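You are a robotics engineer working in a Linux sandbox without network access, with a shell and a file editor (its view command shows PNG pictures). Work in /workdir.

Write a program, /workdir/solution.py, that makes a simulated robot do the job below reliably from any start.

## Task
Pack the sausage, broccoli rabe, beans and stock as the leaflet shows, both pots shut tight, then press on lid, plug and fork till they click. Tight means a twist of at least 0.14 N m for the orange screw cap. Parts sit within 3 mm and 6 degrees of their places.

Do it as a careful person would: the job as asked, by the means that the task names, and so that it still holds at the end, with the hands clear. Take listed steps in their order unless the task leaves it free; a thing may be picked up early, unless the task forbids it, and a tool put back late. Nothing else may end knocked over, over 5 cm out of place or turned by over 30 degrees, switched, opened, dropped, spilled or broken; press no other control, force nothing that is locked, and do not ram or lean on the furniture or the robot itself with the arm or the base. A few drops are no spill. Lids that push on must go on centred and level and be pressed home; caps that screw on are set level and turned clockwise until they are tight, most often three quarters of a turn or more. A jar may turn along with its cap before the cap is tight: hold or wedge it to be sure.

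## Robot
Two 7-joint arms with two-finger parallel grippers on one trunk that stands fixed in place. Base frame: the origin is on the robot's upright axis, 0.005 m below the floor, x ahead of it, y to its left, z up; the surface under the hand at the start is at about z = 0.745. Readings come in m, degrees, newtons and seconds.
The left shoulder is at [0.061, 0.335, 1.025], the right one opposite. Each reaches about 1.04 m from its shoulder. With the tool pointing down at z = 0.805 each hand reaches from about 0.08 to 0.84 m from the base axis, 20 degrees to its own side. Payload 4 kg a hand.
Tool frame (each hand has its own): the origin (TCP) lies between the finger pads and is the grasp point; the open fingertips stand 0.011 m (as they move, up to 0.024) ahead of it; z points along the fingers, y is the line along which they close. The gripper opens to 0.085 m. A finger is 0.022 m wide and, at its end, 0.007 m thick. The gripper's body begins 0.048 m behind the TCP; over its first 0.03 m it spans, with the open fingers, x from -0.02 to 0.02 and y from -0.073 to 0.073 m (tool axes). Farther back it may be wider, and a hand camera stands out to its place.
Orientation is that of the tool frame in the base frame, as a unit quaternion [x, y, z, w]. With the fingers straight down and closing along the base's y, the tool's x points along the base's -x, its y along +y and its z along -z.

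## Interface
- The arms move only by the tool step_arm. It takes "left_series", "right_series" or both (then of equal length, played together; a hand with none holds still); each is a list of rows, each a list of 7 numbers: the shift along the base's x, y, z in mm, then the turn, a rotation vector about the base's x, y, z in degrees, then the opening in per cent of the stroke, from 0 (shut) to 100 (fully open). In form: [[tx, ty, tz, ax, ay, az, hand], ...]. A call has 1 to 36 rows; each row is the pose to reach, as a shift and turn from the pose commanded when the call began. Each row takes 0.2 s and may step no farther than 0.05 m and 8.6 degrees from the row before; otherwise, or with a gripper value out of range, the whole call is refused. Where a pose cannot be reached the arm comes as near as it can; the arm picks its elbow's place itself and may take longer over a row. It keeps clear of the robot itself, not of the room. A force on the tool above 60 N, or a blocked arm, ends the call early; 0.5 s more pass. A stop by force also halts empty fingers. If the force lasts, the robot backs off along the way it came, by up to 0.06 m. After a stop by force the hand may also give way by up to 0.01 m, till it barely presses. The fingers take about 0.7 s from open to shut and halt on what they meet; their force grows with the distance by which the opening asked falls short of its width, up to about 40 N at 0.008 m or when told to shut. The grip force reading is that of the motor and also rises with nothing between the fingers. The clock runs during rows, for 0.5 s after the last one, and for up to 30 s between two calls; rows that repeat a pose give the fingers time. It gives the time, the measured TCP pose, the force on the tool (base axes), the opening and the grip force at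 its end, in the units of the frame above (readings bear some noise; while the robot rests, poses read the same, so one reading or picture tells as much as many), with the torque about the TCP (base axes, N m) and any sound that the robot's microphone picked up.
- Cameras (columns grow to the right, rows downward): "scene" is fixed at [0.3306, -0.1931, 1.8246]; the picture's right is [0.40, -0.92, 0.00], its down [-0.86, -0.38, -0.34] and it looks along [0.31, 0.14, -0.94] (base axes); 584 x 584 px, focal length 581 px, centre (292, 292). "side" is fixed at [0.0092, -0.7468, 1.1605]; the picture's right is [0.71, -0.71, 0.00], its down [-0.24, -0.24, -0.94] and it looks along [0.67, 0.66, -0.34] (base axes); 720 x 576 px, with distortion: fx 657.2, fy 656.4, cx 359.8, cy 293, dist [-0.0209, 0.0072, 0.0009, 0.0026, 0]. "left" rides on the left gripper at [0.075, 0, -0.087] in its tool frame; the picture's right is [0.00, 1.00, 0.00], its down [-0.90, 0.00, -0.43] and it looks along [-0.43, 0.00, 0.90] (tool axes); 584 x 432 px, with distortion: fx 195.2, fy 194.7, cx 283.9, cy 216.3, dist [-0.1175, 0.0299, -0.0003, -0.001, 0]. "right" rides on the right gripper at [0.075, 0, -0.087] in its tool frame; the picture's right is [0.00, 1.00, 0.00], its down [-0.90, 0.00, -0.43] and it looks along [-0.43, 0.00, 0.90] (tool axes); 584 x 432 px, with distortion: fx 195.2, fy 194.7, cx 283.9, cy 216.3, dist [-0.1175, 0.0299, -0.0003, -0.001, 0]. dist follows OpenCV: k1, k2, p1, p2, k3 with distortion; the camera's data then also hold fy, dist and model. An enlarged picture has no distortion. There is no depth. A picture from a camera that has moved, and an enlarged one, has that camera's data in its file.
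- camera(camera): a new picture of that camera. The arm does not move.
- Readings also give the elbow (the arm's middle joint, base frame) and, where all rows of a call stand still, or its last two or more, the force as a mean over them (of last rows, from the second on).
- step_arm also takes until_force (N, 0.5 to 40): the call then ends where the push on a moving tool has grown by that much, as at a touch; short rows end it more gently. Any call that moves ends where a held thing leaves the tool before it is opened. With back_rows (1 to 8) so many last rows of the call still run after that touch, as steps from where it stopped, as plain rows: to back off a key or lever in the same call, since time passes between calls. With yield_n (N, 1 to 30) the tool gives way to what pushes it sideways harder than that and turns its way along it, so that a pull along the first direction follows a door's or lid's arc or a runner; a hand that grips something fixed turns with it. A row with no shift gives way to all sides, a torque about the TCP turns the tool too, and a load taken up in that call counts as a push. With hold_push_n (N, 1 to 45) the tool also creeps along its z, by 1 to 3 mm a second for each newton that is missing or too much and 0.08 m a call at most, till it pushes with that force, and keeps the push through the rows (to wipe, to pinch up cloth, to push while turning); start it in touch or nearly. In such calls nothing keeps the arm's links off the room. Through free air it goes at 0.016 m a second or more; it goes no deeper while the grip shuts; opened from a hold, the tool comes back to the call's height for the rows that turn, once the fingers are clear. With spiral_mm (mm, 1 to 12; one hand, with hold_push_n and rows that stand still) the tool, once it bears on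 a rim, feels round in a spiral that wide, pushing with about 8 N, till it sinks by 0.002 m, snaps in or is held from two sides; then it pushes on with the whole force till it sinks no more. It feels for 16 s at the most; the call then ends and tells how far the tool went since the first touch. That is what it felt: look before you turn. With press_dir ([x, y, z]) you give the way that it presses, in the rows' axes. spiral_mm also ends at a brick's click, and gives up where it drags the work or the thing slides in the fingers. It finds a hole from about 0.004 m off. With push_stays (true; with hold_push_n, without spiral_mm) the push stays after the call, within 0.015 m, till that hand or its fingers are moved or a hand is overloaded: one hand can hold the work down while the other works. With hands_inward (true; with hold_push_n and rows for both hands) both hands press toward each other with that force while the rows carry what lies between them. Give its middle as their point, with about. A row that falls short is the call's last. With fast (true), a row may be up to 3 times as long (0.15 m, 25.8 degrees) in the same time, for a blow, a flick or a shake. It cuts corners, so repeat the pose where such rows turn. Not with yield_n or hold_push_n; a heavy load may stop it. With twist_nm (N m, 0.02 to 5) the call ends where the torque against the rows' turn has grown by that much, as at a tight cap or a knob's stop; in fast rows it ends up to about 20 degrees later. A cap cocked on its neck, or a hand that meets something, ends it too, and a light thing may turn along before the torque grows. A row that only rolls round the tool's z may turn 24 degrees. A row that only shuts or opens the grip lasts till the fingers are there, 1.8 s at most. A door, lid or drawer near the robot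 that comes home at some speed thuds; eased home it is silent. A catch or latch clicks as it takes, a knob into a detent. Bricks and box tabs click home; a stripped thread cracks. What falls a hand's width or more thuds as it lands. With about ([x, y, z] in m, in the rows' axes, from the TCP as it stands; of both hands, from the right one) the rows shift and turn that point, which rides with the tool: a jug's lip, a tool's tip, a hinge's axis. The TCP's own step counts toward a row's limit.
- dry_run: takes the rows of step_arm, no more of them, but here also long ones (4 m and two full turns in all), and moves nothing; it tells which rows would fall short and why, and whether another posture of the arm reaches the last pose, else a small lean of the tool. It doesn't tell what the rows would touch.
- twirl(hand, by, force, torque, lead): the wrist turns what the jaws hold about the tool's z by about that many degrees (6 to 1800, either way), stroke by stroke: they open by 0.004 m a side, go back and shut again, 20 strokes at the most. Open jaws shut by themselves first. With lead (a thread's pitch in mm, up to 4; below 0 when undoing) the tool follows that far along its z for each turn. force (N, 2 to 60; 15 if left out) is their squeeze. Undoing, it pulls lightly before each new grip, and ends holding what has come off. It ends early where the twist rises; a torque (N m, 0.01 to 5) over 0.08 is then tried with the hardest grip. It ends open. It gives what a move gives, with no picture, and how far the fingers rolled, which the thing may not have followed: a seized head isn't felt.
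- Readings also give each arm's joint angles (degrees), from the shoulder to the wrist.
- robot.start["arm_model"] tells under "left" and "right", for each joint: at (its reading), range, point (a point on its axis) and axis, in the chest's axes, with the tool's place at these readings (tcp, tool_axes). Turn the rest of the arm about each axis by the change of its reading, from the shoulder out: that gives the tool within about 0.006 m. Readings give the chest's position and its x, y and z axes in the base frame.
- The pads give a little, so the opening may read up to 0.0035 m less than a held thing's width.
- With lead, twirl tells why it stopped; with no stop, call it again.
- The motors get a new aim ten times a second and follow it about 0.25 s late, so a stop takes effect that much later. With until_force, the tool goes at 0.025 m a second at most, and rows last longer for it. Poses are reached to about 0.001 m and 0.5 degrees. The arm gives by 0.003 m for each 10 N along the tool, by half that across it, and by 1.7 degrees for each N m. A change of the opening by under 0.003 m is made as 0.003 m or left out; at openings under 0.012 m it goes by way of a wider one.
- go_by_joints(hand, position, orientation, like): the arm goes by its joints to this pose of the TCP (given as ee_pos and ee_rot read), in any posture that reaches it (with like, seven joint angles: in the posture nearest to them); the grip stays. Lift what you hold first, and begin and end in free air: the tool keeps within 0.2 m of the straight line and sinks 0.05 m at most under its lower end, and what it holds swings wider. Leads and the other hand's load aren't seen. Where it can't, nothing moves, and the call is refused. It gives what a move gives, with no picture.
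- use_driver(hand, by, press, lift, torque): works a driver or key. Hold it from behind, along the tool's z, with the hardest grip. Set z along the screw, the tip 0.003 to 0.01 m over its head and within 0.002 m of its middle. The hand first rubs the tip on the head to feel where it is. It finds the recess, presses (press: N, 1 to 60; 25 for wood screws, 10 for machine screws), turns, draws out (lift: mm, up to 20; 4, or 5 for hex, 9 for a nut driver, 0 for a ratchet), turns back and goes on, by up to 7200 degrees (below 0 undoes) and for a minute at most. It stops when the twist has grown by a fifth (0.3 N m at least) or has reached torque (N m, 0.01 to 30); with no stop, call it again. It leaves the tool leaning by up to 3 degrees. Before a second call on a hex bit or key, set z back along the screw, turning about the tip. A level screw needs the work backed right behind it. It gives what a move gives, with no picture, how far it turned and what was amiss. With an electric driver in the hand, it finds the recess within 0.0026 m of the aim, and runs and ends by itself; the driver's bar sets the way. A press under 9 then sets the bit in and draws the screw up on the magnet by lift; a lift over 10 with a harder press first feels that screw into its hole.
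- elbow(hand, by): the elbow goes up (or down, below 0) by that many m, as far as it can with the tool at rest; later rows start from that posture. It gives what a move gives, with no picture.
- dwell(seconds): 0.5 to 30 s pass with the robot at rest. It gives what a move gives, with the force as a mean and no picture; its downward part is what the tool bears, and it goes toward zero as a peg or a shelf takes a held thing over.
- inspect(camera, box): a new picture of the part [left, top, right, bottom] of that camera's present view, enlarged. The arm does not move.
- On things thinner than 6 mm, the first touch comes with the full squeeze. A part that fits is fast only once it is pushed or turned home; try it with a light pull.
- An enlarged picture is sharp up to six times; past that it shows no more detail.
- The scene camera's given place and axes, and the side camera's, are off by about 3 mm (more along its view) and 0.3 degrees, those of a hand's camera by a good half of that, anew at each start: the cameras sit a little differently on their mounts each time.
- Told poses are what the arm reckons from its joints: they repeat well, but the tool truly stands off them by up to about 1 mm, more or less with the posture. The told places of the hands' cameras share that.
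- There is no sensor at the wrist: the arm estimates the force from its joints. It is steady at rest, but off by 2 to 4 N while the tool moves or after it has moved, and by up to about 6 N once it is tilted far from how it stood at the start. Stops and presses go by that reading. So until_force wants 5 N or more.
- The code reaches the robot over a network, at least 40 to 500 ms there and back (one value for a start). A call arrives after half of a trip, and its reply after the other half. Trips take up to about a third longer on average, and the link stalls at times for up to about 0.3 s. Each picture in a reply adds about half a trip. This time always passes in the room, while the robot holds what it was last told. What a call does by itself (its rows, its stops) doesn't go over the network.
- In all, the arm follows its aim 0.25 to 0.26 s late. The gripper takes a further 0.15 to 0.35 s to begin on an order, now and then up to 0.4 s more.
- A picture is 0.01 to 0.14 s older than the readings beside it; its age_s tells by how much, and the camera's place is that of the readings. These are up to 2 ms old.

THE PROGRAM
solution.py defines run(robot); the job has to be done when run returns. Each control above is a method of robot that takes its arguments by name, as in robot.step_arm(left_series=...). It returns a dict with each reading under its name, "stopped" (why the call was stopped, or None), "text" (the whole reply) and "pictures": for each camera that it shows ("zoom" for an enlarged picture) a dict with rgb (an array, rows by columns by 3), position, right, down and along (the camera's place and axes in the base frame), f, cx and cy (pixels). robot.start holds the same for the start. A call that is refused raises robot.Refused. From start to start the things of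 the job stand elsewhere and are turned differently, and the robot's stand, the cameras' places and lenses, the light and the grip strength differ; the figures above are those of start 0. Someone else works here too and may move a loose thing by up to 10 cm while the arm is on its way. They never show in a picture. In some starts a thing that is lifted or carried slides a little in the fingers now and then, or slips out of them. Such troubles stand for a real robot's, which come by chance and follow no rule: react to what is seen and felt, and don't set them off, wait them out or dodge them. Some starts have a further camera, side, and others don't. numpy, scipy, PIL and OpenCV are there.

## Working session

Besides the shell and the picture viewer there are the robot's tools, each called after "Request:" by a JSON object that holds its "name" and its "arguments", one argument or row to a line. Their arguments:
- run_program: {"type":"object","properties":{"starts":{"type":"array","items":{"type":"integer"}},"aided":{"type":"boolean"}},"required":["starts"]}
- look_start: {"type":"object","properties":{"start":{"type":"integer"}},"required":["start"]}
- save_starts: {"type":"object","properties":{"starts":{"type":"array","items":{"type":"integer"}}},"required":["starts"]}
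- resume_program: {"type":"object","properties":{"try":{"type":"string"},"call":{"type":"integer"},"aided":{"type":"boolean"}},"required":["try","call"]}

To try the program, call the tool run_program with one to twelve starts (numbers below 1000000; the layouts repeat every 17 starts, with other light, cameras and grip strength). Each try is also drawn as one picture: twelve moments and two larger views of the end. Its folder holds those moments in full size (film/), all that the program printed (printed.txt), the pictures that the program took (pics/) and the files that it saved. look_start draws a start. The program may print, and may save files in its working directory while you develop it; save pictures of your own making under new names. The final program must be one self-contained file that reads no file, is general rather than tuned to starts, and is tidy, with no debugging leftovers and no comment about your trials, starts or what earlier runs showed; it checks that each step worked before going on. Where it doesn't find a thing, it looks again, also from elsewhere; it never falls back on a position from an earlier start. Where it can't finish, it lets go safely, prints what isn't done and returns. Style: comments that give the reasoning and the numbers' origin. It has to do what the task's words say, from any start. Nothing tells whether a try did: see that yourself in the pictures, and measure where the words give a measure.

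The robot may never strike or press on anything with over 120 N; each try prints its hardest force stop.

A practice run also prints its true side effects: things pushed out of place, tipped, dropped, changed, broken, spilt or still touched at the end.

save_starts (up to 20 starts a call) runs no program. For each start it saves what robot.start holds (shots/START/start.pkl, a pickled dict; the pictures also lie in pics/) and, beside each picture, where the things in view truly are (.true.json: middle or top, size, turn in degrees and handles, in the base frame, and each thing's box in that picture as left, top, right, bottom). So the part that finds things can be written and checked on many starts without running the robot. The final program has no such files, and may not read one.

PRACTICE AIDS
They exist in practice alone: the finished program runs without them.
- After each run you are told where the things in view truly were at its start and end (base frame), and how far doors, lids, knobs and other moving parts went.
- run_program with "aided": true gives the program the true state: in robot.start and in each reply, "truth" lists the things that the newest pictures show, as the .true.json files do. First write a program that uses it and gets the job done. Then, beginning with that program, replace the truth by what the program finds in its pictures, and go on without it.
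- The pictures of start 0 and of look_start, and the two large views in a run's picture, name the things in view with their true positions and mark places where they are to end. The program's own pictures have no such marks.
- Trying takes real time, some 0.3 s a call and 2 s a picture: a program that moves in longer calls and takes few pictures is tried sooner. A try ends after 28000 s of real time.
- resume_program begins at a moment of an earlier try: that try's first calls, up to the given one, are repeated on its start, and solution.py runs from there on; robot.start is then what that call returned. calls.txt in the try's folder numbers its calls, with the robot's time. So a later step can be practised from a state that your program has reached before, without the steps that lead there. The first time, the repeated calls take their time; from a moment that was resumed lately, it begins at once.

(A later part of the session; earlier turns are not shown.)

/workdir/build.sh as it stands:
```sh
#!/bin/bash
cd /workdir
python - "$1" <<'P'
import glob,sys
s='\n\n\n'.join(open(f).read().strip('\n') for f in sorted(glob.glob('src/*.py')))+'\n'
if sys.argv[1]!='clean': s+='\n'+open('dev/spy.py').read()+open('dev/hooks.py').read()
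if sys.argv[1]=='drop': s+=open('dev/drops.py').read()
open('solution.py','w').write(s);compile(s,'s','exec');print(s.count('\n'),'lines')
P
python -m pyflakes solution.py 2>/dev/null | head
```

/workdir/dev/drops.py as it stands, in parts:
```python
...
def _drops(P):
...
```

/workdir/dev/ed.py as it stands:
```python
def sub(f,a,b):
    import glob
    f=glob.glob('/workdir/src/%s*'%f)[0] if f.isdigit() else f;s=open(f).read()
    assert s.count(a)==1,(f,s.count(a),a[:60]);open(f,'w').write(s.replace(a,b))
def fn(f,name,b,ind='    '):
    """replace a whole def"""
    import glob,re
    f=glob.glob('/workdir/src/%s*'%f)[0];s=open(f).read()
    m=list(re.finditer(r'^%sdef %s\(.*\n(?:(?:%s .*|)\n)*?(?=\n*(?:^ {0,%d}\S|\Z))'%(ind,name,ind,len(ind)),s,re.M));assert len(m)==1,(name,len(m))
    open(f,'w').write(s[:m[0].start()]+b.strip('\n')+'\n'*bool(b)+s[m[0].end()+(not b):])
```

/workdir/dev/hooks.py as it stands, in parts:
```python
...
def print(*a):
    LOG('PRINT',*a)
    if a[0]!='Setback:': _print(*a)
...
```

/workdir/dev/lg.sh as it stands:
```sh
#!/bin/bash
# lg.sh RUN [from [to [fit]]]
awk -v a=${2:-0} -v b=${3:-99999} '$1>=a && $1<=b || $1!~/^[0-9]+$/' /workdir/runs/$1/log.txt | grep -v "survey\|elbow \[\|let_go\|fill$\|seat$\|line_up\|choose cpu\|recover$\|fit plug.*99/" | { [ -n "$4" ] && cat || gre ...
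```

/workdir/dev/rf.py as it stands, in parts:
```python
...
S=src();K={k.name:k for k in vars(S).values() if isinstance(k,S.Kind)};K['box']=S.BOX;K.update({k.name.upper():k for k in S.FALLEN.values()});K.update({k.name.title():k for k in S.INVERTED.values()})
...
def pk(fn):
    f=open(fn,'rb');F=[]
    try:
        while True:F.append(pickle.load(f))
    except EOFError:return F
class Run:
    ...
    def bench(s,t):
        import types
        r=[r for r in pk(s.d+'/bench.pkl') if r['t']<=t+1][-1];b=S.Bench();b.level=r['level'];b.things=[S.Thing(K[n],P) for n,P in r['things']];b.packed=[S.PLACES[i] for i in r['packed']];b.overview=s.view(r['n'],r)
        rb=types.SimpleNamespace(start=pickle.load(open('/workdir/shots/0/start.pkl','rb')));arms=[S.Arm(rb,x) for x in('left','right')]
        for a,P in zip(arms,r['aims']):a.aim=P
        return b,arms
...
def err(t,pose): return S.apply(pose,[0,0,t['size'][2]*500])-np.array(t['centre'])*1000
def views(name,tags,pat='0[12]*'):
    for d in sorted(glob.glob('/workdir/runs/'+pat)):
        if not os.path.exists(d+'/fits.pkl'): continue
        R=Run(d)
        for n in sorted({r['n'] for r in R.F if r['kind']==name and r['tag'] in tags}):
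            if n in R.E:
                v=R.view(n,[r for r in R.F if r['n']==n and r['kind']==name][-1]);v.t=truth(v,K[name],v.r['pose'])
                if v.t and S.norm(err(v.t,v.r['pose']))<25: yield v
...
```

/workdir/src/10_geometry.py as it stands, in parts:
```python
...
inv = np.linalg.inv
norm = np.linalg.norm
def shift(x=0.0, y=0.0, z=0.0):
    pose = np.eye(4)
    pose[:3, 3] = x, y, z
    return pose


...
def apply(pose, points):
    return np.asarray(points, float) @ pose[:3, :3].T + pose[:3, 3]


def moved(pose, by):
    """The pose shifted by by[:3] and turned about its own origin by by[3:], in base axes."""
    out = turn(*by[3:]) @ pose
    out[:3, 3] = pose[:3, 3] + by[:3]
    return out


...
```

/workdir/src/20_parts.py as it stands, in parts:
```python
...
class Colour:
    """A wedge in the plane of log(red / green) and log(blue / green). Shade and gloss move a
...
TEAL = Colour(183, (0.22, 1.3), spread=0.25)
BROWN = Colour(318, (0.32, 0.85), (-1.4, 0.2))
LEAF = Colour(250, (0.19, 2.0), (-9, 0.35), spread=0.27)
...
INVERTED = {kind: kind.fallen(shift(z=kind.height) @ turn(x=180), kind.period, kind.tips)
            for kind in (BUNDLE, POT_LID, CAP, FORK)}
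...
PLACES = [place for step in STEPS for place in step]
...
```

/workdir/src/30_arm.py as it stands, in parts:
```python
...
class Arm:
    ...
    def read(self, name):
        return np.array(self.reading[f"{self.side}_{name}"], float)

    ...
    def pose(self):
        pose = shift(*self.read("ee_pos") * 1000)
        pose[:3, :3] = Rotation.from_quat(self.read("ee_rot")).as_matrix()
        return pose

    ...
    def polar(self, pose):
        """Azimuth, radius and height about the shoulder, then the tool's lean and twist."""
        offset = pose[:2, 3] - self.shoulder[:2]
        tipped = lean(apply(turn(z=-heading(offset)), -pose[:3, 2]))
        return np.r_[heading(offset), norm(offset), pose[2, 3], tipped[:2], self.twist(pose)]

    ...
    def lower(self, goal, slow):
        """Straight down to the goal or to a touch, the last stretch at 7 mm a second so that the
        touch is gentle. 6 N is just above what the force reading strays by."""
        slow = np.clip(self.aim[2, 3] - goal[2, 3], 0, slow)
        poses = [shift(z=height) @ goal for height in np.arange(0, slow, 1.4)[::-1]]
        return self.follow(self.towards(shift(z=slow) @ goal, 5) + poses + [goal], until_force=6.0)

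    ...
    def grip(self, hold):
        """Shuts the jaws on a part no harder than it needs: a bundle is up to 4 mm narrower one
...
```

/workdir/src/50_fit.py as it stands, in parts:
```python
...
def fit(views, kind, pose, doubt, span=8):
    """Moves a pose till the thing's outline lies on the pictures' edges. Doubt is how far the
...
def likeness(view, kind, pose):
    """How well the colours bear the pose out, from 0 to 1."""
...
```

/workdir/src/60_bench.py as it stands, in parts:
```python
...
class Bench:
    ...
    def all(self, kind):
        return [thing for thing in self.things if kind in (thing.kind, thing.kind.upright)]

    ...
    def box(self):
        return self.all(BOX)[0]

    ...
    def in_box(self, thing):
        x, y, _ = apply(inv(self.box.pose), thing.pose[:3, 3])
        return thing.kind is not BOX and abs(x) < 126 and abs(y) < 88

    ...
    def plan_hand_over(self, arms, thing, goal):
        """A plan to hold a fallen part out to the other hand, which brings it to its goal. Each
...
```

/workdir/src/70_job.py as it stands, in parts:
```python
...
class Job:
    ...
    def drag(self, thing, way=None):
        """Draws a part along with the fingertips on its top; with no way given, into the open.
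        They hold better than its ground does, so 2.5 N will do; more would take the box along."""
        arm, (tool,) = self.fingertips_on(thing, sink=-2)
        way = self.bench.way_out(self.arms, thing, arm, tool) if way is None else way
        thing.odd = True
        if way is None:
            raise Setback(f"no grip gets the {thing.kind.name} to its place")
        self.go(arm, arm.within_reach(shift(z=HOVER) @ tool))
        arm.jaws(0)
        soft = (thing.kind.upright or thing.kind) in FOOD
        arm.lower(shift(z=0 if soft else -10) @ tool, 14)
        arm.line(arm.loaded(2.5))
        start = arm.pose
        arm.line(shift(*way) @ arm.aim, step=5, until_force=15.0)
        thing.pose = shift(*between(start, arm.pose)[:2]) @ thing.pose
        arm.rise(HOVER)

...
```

```bash
cd /workdir/dev && cat > a.py <<'E'
from rf import *
import collections
R=collections.defaultdict(list)
for i,v in enumerate(views('sausage',('measure','check','measure_load','pick'),'0[23][07]*')):
    r=v.r;o=[]
    for h in (318,321):
        object.__setattr__(S.BROWN,'hue',h)
        P,s=S.fit([v],S.SAUSAGE,r['guess'],r['doubt'],r['span']);e=err(v.t,P)
        P2,s2=S.fit([v],S.SAUSAGE,S.moved(r['guess'],np.array([5,-5,0,0,0,4.])),(12,12,15,.05,8,20),16)
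        o+=[S.norm(e[:2]),s,S.likeness(v,S.SAUSAGE,P),s2]
    R[r['tag']].append(o)
np.set_printoptions(precision=2)
for k,o in R.items(): print(k,len(o));print(np.percentile(o,[0,10,50,90,100],axis=0))
E
OMP_NUM_THREADS=1 python a.py
```

```text
measure 109
[[ 0.04  0.66  0.19  0.33  0.04  0.72  0.36  0.91]
 [ 0.36  0.94  0.41  0.93  0.38  0.95  0.56  0.95]
 [ 0.96  0.99  0.67  1.    0.96  0.99  0.71  1.  ]
 [ 1.83  1.    0.85  1.    1.69  1.    0.81  1.  ]
 [11.35  1.    0.89  1.   11.34  1.    0.86  1.  ]]
pick 107
[[ 0.14  0.67  0.05  0.33  0.14  0.66  0.23  0.52]
 [ 0.41  0.97  0.36  0.94  0.41  0.97  0.48  0.97]
 [ 0.93  1.    0.64  1.    0.9   1.    0.62  1.  ]
 [ 1.84  1.    0.78  1.    1.84  1.    0.73  1.  ]
 [16.23  1.    0.83  1.   16.23  1.    0.79  1.  ]]
measure_load 110
[[ 0.02  0.53  0.46  0.85  0.02  0.51  0.42  0.85]
 [ 0.33  0.69  0.58  0.92  0.33  0.69  0.53  0.94]
 [ 0.96  0.96  0.7   0.96  0.96  0.96  0.65  0.96]
 [ 1.92  1.    0.78  1.    1.92  1.    0.71  1.  ]
 [10.96  1.    0.82  1.   11.06  1.    0.74  1.  ]]
check 64
[[0.14 0.79 0.66 0.85 0.14 0.79 0.66 0.81]
 [0.25 0.92 0.78 0.95 0.25 0.92 0.74 0.95]
 [0.72 0.98 0.83 0.98 0.72 0.98 0.79 0.99]
 [1.39 1.   0.86 1.   1.39 1.   0.84 1.  ]
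 [3.79 1.   0.9  1.   3.79 1.   0.87 1.  ]]
```

```bash
cd /workdir/dev && python - <<'E'
from ed import *
sub('20','BROWN = Colour(318,','BROWN = Colour(321,')
E
cat > a.py <<'E'
from rf import *
import time
for run,t in (('030_start0',530),('030_start1',750),('030_start16',565),('030_start9',640),('030_start3',1000)):
    b,arms=Run(run).bench(t)
    for th in b.things:
        if th.kind in S.PASSED:
            pl=[p for p in S.PLACES if p.kind is th.kind.upright and p not in b.packed][0]
            t0=time.time();p=b.plan_hand_over(arms,th,b.box.pose@pl.pose)
            print(run,th.pose[:3,3],b.in_box(th),'%.1fs'%(time.time()-t0),p and (p.arm.side,round(p.cost)))
            if p:
                for q,P in((p,p.leave@p.grip.pose),(p.then,p.then.take@p.then.grip.pose)): print('   ',q.arm.side,P[:3,3],'z',P[:3,2],'x',P[:3,0],q.arm.polar(P))
for k in (S.POT_LID,S.CAP,S.FORK):
    b,arms=Run('030_start0').bench(530);th=b.all(k)[0];th.kind=S.INVERTED[k];pl=[p for p in S.PLACES if p.kind is k][0];b.packed=S.PLACES[:S.PLACES.index(pl)]
    p=b.plan_hand_over(arms,th,b.box.pose@pl.pose);print(k.name,p and p.cost)
    if p:
        for q,P in((p,p.leave@p.grip.pose),(p.then,p.then.take@p.then.grip.pose)): print('   ',q.arm.side,P[:3,3],'z',P[:3,2],'x',P[:3,0],q.arm.polar(P))
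E
OMP_NUM_THREADS=1 python a.py
```

```text
030_start0 [689.8 -89.7 751. ] True 0.3s ('right', 14)
    right [ 520.  -111.6  895.6] z [ 0.  1. -0.] x [1. 0. 0.] [ 25.4 509.2 895.6  81.3 -38.6 -25.4]
    left [520.  -66.2 890.4] z [-0.  -0.9  0.3] x [-0.   0.3  0.9] [-40.7 607.1 890.4 -83.3 -71.8 -49.3]
030_start1 [787.3 -65.3 731.7] False 0.2s ('right', 25)
    right [514.9  47.1 881. ] z [ 0.3  0.9 -0. ] x [ 0.9 -0.3  0. ] [ 39.7 590.8 881.   45.5 -77.7 -59.7]
    left [520.   94.  878.5] z [-0.  -1.   0.2] x [-0.   0.2  1. ] [-27.2 517.  878.5 -89.  -45.6 -62.8]
030_start16 [662.3 132.7 741.9] True 0.3s ('left', 16)
    left [483.5 153.  888.2] z [ 0. -1.  0.] x [1. 0. 0.] [-22.7 459.  888.2 -83.  -34.7  22.7]
    right [483.5 107.6 883.1] z [0.  0.9 0.3] x [ 0.  -0.3  0.9] [ 45.9 609.  883.1  76.5 -79.   44.1]
030_start9 [339.3 413.9 735. ] False 0.0s ('right', 8)
    right [370.8  97.5 907.5] z [ 0.2  0.7 -0.7] x [ 1.  -0.1  0.1] [ 54.  528.5 907.5  17.2 -42.5 -58.1]
    left [431.9 128.  906. ] z [-0.  -0.7 -0.7] x [ 1.  0. -0.] [-28.5 423.2 906.  -39.5 -21.5  30.9]
030_start9 [ 438.9 -131.9  736.1] False 0.7s ('right', 3)
    right [411.5  87.  885. ] z [ 0.  1. -0.] x [1. 0. 0.] [ 49.9 545.4 885.   58.  -68.8 -49.9]
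    left [411.5 130.  885. ] z [-0. -1.  0.] x [-0.  0.  1.] [-29.6 404.4 885.  -78.2 -44.5 -60.4]
030_start3 [657.5 -13.7 750.5] True 0.2s None
green lid 8.04610358273954
    left [518.1 -54.2 895.6] z [ 0.2 -1.   0. ] x [1.  0.2 0. ] [-40.  597.9 895.6 -57.9 -68.9  50. ]
    right [520.  -86.4 895.6] z [ 0.  1. -0.] x [0. 0. 1.] [ 27.9 520.5 895.6  79.5 -42.1  62.1]
orange cap 6.787366233117087
    right [ 520.  -104.1  895.6] z [ 0.  1. -0.] x [1. 0. 0.] [ 26.2 512.5 895.6  80.8 -39.7 -26.2]
    left [520.  -65.7 890.6] z [-0.  -0.9  0.3] x [-0.   0.3  0.9] [-40.7 606.8 890.6 -83.4 -71.7 -49.3]
fork 8.291157888419963
    left [485.  -51.8 895.6] z [-0. -1.  0.] x [ 1. -0.  0.] [-41.9 571.3 895.6 -66.9 -60.1  41.9]
    right [540.  -92.6 895.6] z [-0.  1.  0.] x [1. 0. 0.] [ 26.3 535.5 895.6  80.7 -39.9 -26.3]
```

```bash
cd /workdir/dev && ./lg.sh 030_start3 674 900 | grep -v "^ *File\|^ *[~a-z]" | head -40; cat t2.py; cat > a.py <<'E'
from rf import *
from t2 import plot
R=Run('030_start3')
for r in pk(R.d+'/bench.pkl'):
    if 690<r['t']<1300:
        B=[P for n,P in r['things'] if n=='box'][0]
        print(int(r['t']),r['packed'],[(n[:3],S.apply(S.inv(B),P[:3,3])) for n,P in r['things'] if 'rabe' in n.lower()])
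E
OMP_NUM_THREADS=1 python a.py
```

```text
 674 PRINT Setback: the right arm was stopped: DROP 12
 676 peek
 689 examine broccoli rabe [657.6 -10.2 745.9]
 698 examine -> Broccoli Rabe z 4.42 err [1.7 0 1.3] tilt 180/180
 698 drag
 742 lower -> True [-0.2 0.1 -0.3 0.1 -0.1 0.1] F [1.1 1.1 -1.2] gap 0
 746 examine Broccoli Rabe [659.1 -25.1 750.3]
 752 examine -> Broccoli Rabe z 4.59 err [0.6 0.3 1.4] tilt 180/180
 752 drag
 795 lower -> True [-0.2 0 -0.2 0 -0.1 0.1] F [-1.0 0.3 -1.5] gap 0
 799 examine Broccoli Rabe [664.8 -26.5 750.4]
 806 examine -> Broccoli Rabe z 4.67 err [0.6 0.1 1.5] tilt 180/180
 806 drag
 848 lower -> True [-0.1 0 -0.1 0.2 -0.2 0.1] F [1.4 0.6 -0.7] gap 0
 852 examine Broccoli Rabe [665.5 -26.1 750.5]
 858 examine -> Broccoli Rabe z 4.85 err [1.5 -0.4 1.7] tilt 180/180
 858 drag
 900 lower -> True [-0.3 0.2 0.2 0.1 0 0] F [0.1 0.9 -0.5] gap 0
 Job(robot).run()
 _jr(s);T=s.robot.camera(camera='scene').get('truth')
 ^^^^^^^^^^^^^^^^^^^^^^^^^^^^^^^^^^^^^^^^^^^^^^^^^^^^^^^^^^^^^^^^
 ^^^^
ValueError: max() iterable argument is empty

from rf import *
import itertools,time
def plot(b,th,size=500,span=500):
    im=np.full((size,size,3),255,np.uint8);c=th.pose[:2,3]
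    def px(p): return np.int32(np.c_[size/2-(p[:,1]-c[1])*size/span,size/2-(p[:,0]-c[0])*size/span])
    for t in b.others(None):
        if t.kind is S.LEAFLET: sol=t.kind.solids[:1]
        else: sol=t.kind.solids
        for x,y,z,hx,hy,hz,cr in sol:
            p=S.apply(t.pose,S.slab(hx,hy,cr,z-hz,z+hz)+[x,y,0])
            cv2.polylines(im,[cv2.convexHull(px(p))],True,(255,0,0) if t is th else (0,0,0),1)
        cv2.putText(im,t.kind.name[:5],tuple(int(v) for v in px(t.pose[None,:3,3])[0]),0,.4,(0,0,200))
    return im
if __name__=='__main__':
  ims=[]
  for run,t in(('026_start3',178),('026_start14',177),('026_start6',200)):
    b,arms=Run(run).bench(t);th=[x for x in b.things if x.kind is K['DIVIDER']][-1];ims.append(plot(b,th))
    j=S.Job.__new__(S.Job);j.bench=b;j.arms=arms;arm,(tool,)=j.fingertips_on(th,sink=1)
    print(run,th.pose[:3,3]-[0,0,b.level],S.tilt(th.pose),arm.side,arm.polar(tool))
    shell=S.apply(S.shift(z=2)@th.pose,th.kind.shell);print(' clear',[(o.kind.name,round(b.clearance(shell,[o]),1)) for o in b.others(th) if b.clearance(shell,[o])<30])
  mont(ims,3,500)
698 [1, 0, 2, 3, 4, 5, 6] [('Bro', array([ 8. , 51.8,  4.5]))]
752 [1, 0, 2, 3, 4, 5, 6] [('Bro', array([10.9, 51.1,  4.6]))]
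806 [1, 0, 2, 3, 4, 5, 6] [('Bro', array([10.7, 51. ,  4.7]))]
858 [1, 0, 2, 3, 4, 5, 6] [('Bro', array([11.3, 51.1,  4.6]))]
911 [1, 0, 2, 3, 4, 5, 6] [('Bro', array([11.4, 51.1,  4.6]))]
963 [1, 0, 2, 3, 4, 5, 6] [('Bro', array([11.7, 51.1,  4.6]))]
1016 [1, 0, 2, 3, 4, 5, 6] [('Bro', array([11.7, 51. ,  4.6]))]
1068 [1, 0, 2, 3, 4, 5, 6] [('Bro', array([12. , 51. ,  4.7]))]
1120 [1, 0, 2, 3, 4, 5, 6] [('Bro', array([12.2, 50.9,  4.7]))]
1173 [1, 0, 2, 3, 4, 5, 6] [('Bro', array([12.6, 51.1,  4.7]))]
1226 [1, 0, 2, 3, 4, 5, 6] [('Bro', array([13.2, 50.8,  4.7]))]
1278 [1, 0, 2, 3, 4, 5, 6] [('Bro', array([13.2, 51. ,  4.7]))]
```

```bash
cd /workdir/dev && python - <<'E'
from ed import *
sub('70','''        arm.lower(shift(z=0 if soft else -10) @ tool, 14)''','''        arm.lower(shift(z=-np.clip(thing.corrections - 1, 0, 3) if soft else -10) @ tool, 14)''')
E
cat slips.py | head -20; OMP_NUM_THREADS=1 python sum.py 027 | cut -c1-520
```

```text
from rf import *
import re
for d in sorted(glob.glob('/workdir/runs/%s*'%sys.argv[1])):
    if not os.path.exists(d+'/fits.pkl'): continue
    L=load(d)
    for a,e in zip(L,L[1:]):
        if 'left the tool' in e['text'] and e['tag'] not in('pick','tighten'):
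            side='left' if 'left_series' in e['args'] else 'right';rows=e['args'][side+'_series'];r=e['reading']
            mv=(np.array(r[side+'_ee_pos'])-a['reading'][side+'_ee_pos'])*1000
            print(os.path.basename(d)[1:].replace('start',''),e['tag'],'row',re.search(r'row (\d+)',e['text'])[1],'/',len(rows),'xy %d/%d z %d'%(S.norm(mv[:2]),S.norm(rows[-1][:2]),mv[2]),'w%d'%(a['reading'][side+'_finger_gap']*1000),end=' | ')
200 (L13) div/l3=0.1.. sau/r13 >. sau/r20 >.. bro/r16 (472 left the) (474 left the)=0.5 bro/r15 >..... box/l3 [803 box lid has been moved] E:box(z-1 e0 t0/0)... [1020 JUDGE 16]
201 (L14) div/r3=0.0.......... gre/r2 [634 SLIP 10] k E:gre(z0 e2 t5/0). box/l28 >.. for/r9 (882 thud) [882 stopped in row 12 (right hand): held ] k E:for(z0 e1 t0/0). [996 JUDGE 16]
202 (L15) div/l1=0.1.... bro/l2 (294 left the) [300 SLIP 5] k E:bro(z0 e2 t0/0) bro/l2 (370 left the)=0.3 bro/r5 (420 left the) (424 left the) (429 left the) [431 jaws missed bro] k bro/r5 (452 thud) (478 left the) (481 left the) [490 SLIP 19] k E:bro(z5 e0 t0/0) bro/l9 (554 left the) (556 left the)=0.6 k SWEEP k [671 bro nowhere] k SWEEP k [777 bro nowhere] k SWEEP k [884 bro nowhere] k SWEEP k [991 bro nowhere] k SWEEP k [1097 bro nowhere] k SWEEP k [1203 bro nowhere] k SWEEP k [1308 bro nowhere] k SWEEP k [1414 
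203 (L16) div/l2=0.0... sau/r23 >.. bro/r7 [394 bro has been moved] E:bro(z11 e0 t0/0). bro/r15 >... gre/l4=0.6 p*.... [925 JUDGE 16]
204 (L0) div/r2=0.1.. sau/r11 ? E:sau(z12 e1 t0/0).. E:bro(z1 e4 t0/32) bro/r7 > bro/r1=0.9 E:bro(z5 e1 t0/0) DRAG [369 nogrip bro] E:bro(z5 e1 t0/0) bro/r9 >. bro/r11=1.5 E:bro(z5 e2 t0/0) DRAG [537 nogrip bro] E:bro(z5 e2 t0/0) DRAG [580 nogrip bro] E:bro(z4 e1 t0/0)... gre/r2 [798 SLIP 11] k E:gre(z12 e1 t0/0)..=0.4 p*.. NOTDONE [1038 JUDGE 16 brocc[3.3, -3.1, -0.0] y0 t0 brocc[-1.9, 1.2, -0.0] y0 t0]
205 (L1) div/l5=0.1.. sau/r15 >.. E:bro(z11 e1 t0/0) bro/r7 [389 SLIP 12] k E:BRO(z0 e3 t90/103) bro/r12 > bro/l2 [487 bro lost] E:bro(z0 e1 t0/0) bro/l2 (527 left the)=0.1 bro/r14 > bro/l4 (621 left the)=0.2 BRO/r30 ? BRO/r20 > BRO/l21 >....=0.4 T.. p p* E:PLU(z0 e2 t99/98) PLU/l14 > PLU/r19 >.. [1408 JUDGE 16 sausa[0.7, 2.4, 0.5] y0 t12]
206 (L2) div/l1=0.1. sau/l5=0.6 sau/l7 [197 SLIP 11] k E:sau(z39 e1 t56/56)... bro/r1 (386 left the)=0.1..... box/l1*=0.6.. [817 JUDGE 16]
207 (L3) div/r1=0.1. sau/r5 [175 sau lost]+ k. k. k SWEEP k E:sau(z-0 e125 t0/0) DRAG E:sau(z0 e125 t0/0) DRAG E:sau(z5 e125 t15/0) sau/r19 [565 jaws missed sau] k SWEEP k [637 sau lost] k SWEEP k [704 sau lost] k SWEEP k [770 sau lost] k SWEEP k [841 sau lost] k SWEEP k [930 sau lost] NOTDONE [935 JUDGE 16 bro sau bro bro bea sto gre ora box plu for]
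208 (L4) div/l3=0.1. SLIDE.... bro/r15 >. bro/l20 >... ora/l2 [681 orange cap has been moved] [707 orange cap lost]+ k SWEEP k [780 orange cap lost] k SWEEP k [828 orange cap lost] k SWEEP k [924 orange cap lost] k SWEEP k [1019 orange cap lost] k SWEEP k [1145 orange cap nowhere] k SWEEP k [1268 orange cap nowhere] k SWEEP k [1389 orange cap nowhere] NOTDONE [1396 JUDGE 16 sausa[-1.0, -2.0, 0.5] y0 t90 gre ora box plu for]
209 (L5) div/l3=0.1... sau/r26 >.. bro/r7 (445 left the)=0.0 bro/r15=0.6... (707 left the) T.... [942 JUDGE 16 brocc[-0.8, 2.0, -0.0] y0 t0]
210 (L6) div/l1=0.0..... bro/l1 (377 left the) (379 left the)=0.2........ [829 JUDGE 16]
211 (L7) div/l2=0.1..... bro/l3 [326 bro has been moved] E:bro(z-0 e1 t0/0) bro/l2 [383 SLIP 16] k E:BRO(z5 e1 t90/103) BRO/l19 >. bro/r12 (533 left the)=0.2..... p p*.. [949 JUDGE 16 brocc[0.2, 1.0, -0.0] y0 t180]
```

```bash
cd /workdir && python - <<'E'
s=open('dev/drops.py').read();i=s.index('_SEED=2')
open('dev/drops.py','w').write(s[:i]+"""_SEED=3;_ONLY=(0,2,3,4);_OFF=0
_drops({'divider':0,'sausage':.4,'broccoli rabe':.4,'bean pot':.45,'stock pot':.45,'green lid':.8,'orange cap':.8,'box lid':.7,'plug':.7,'fork':.7})
""")
E
./build.sh drop
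```

```text
2442 lines
```

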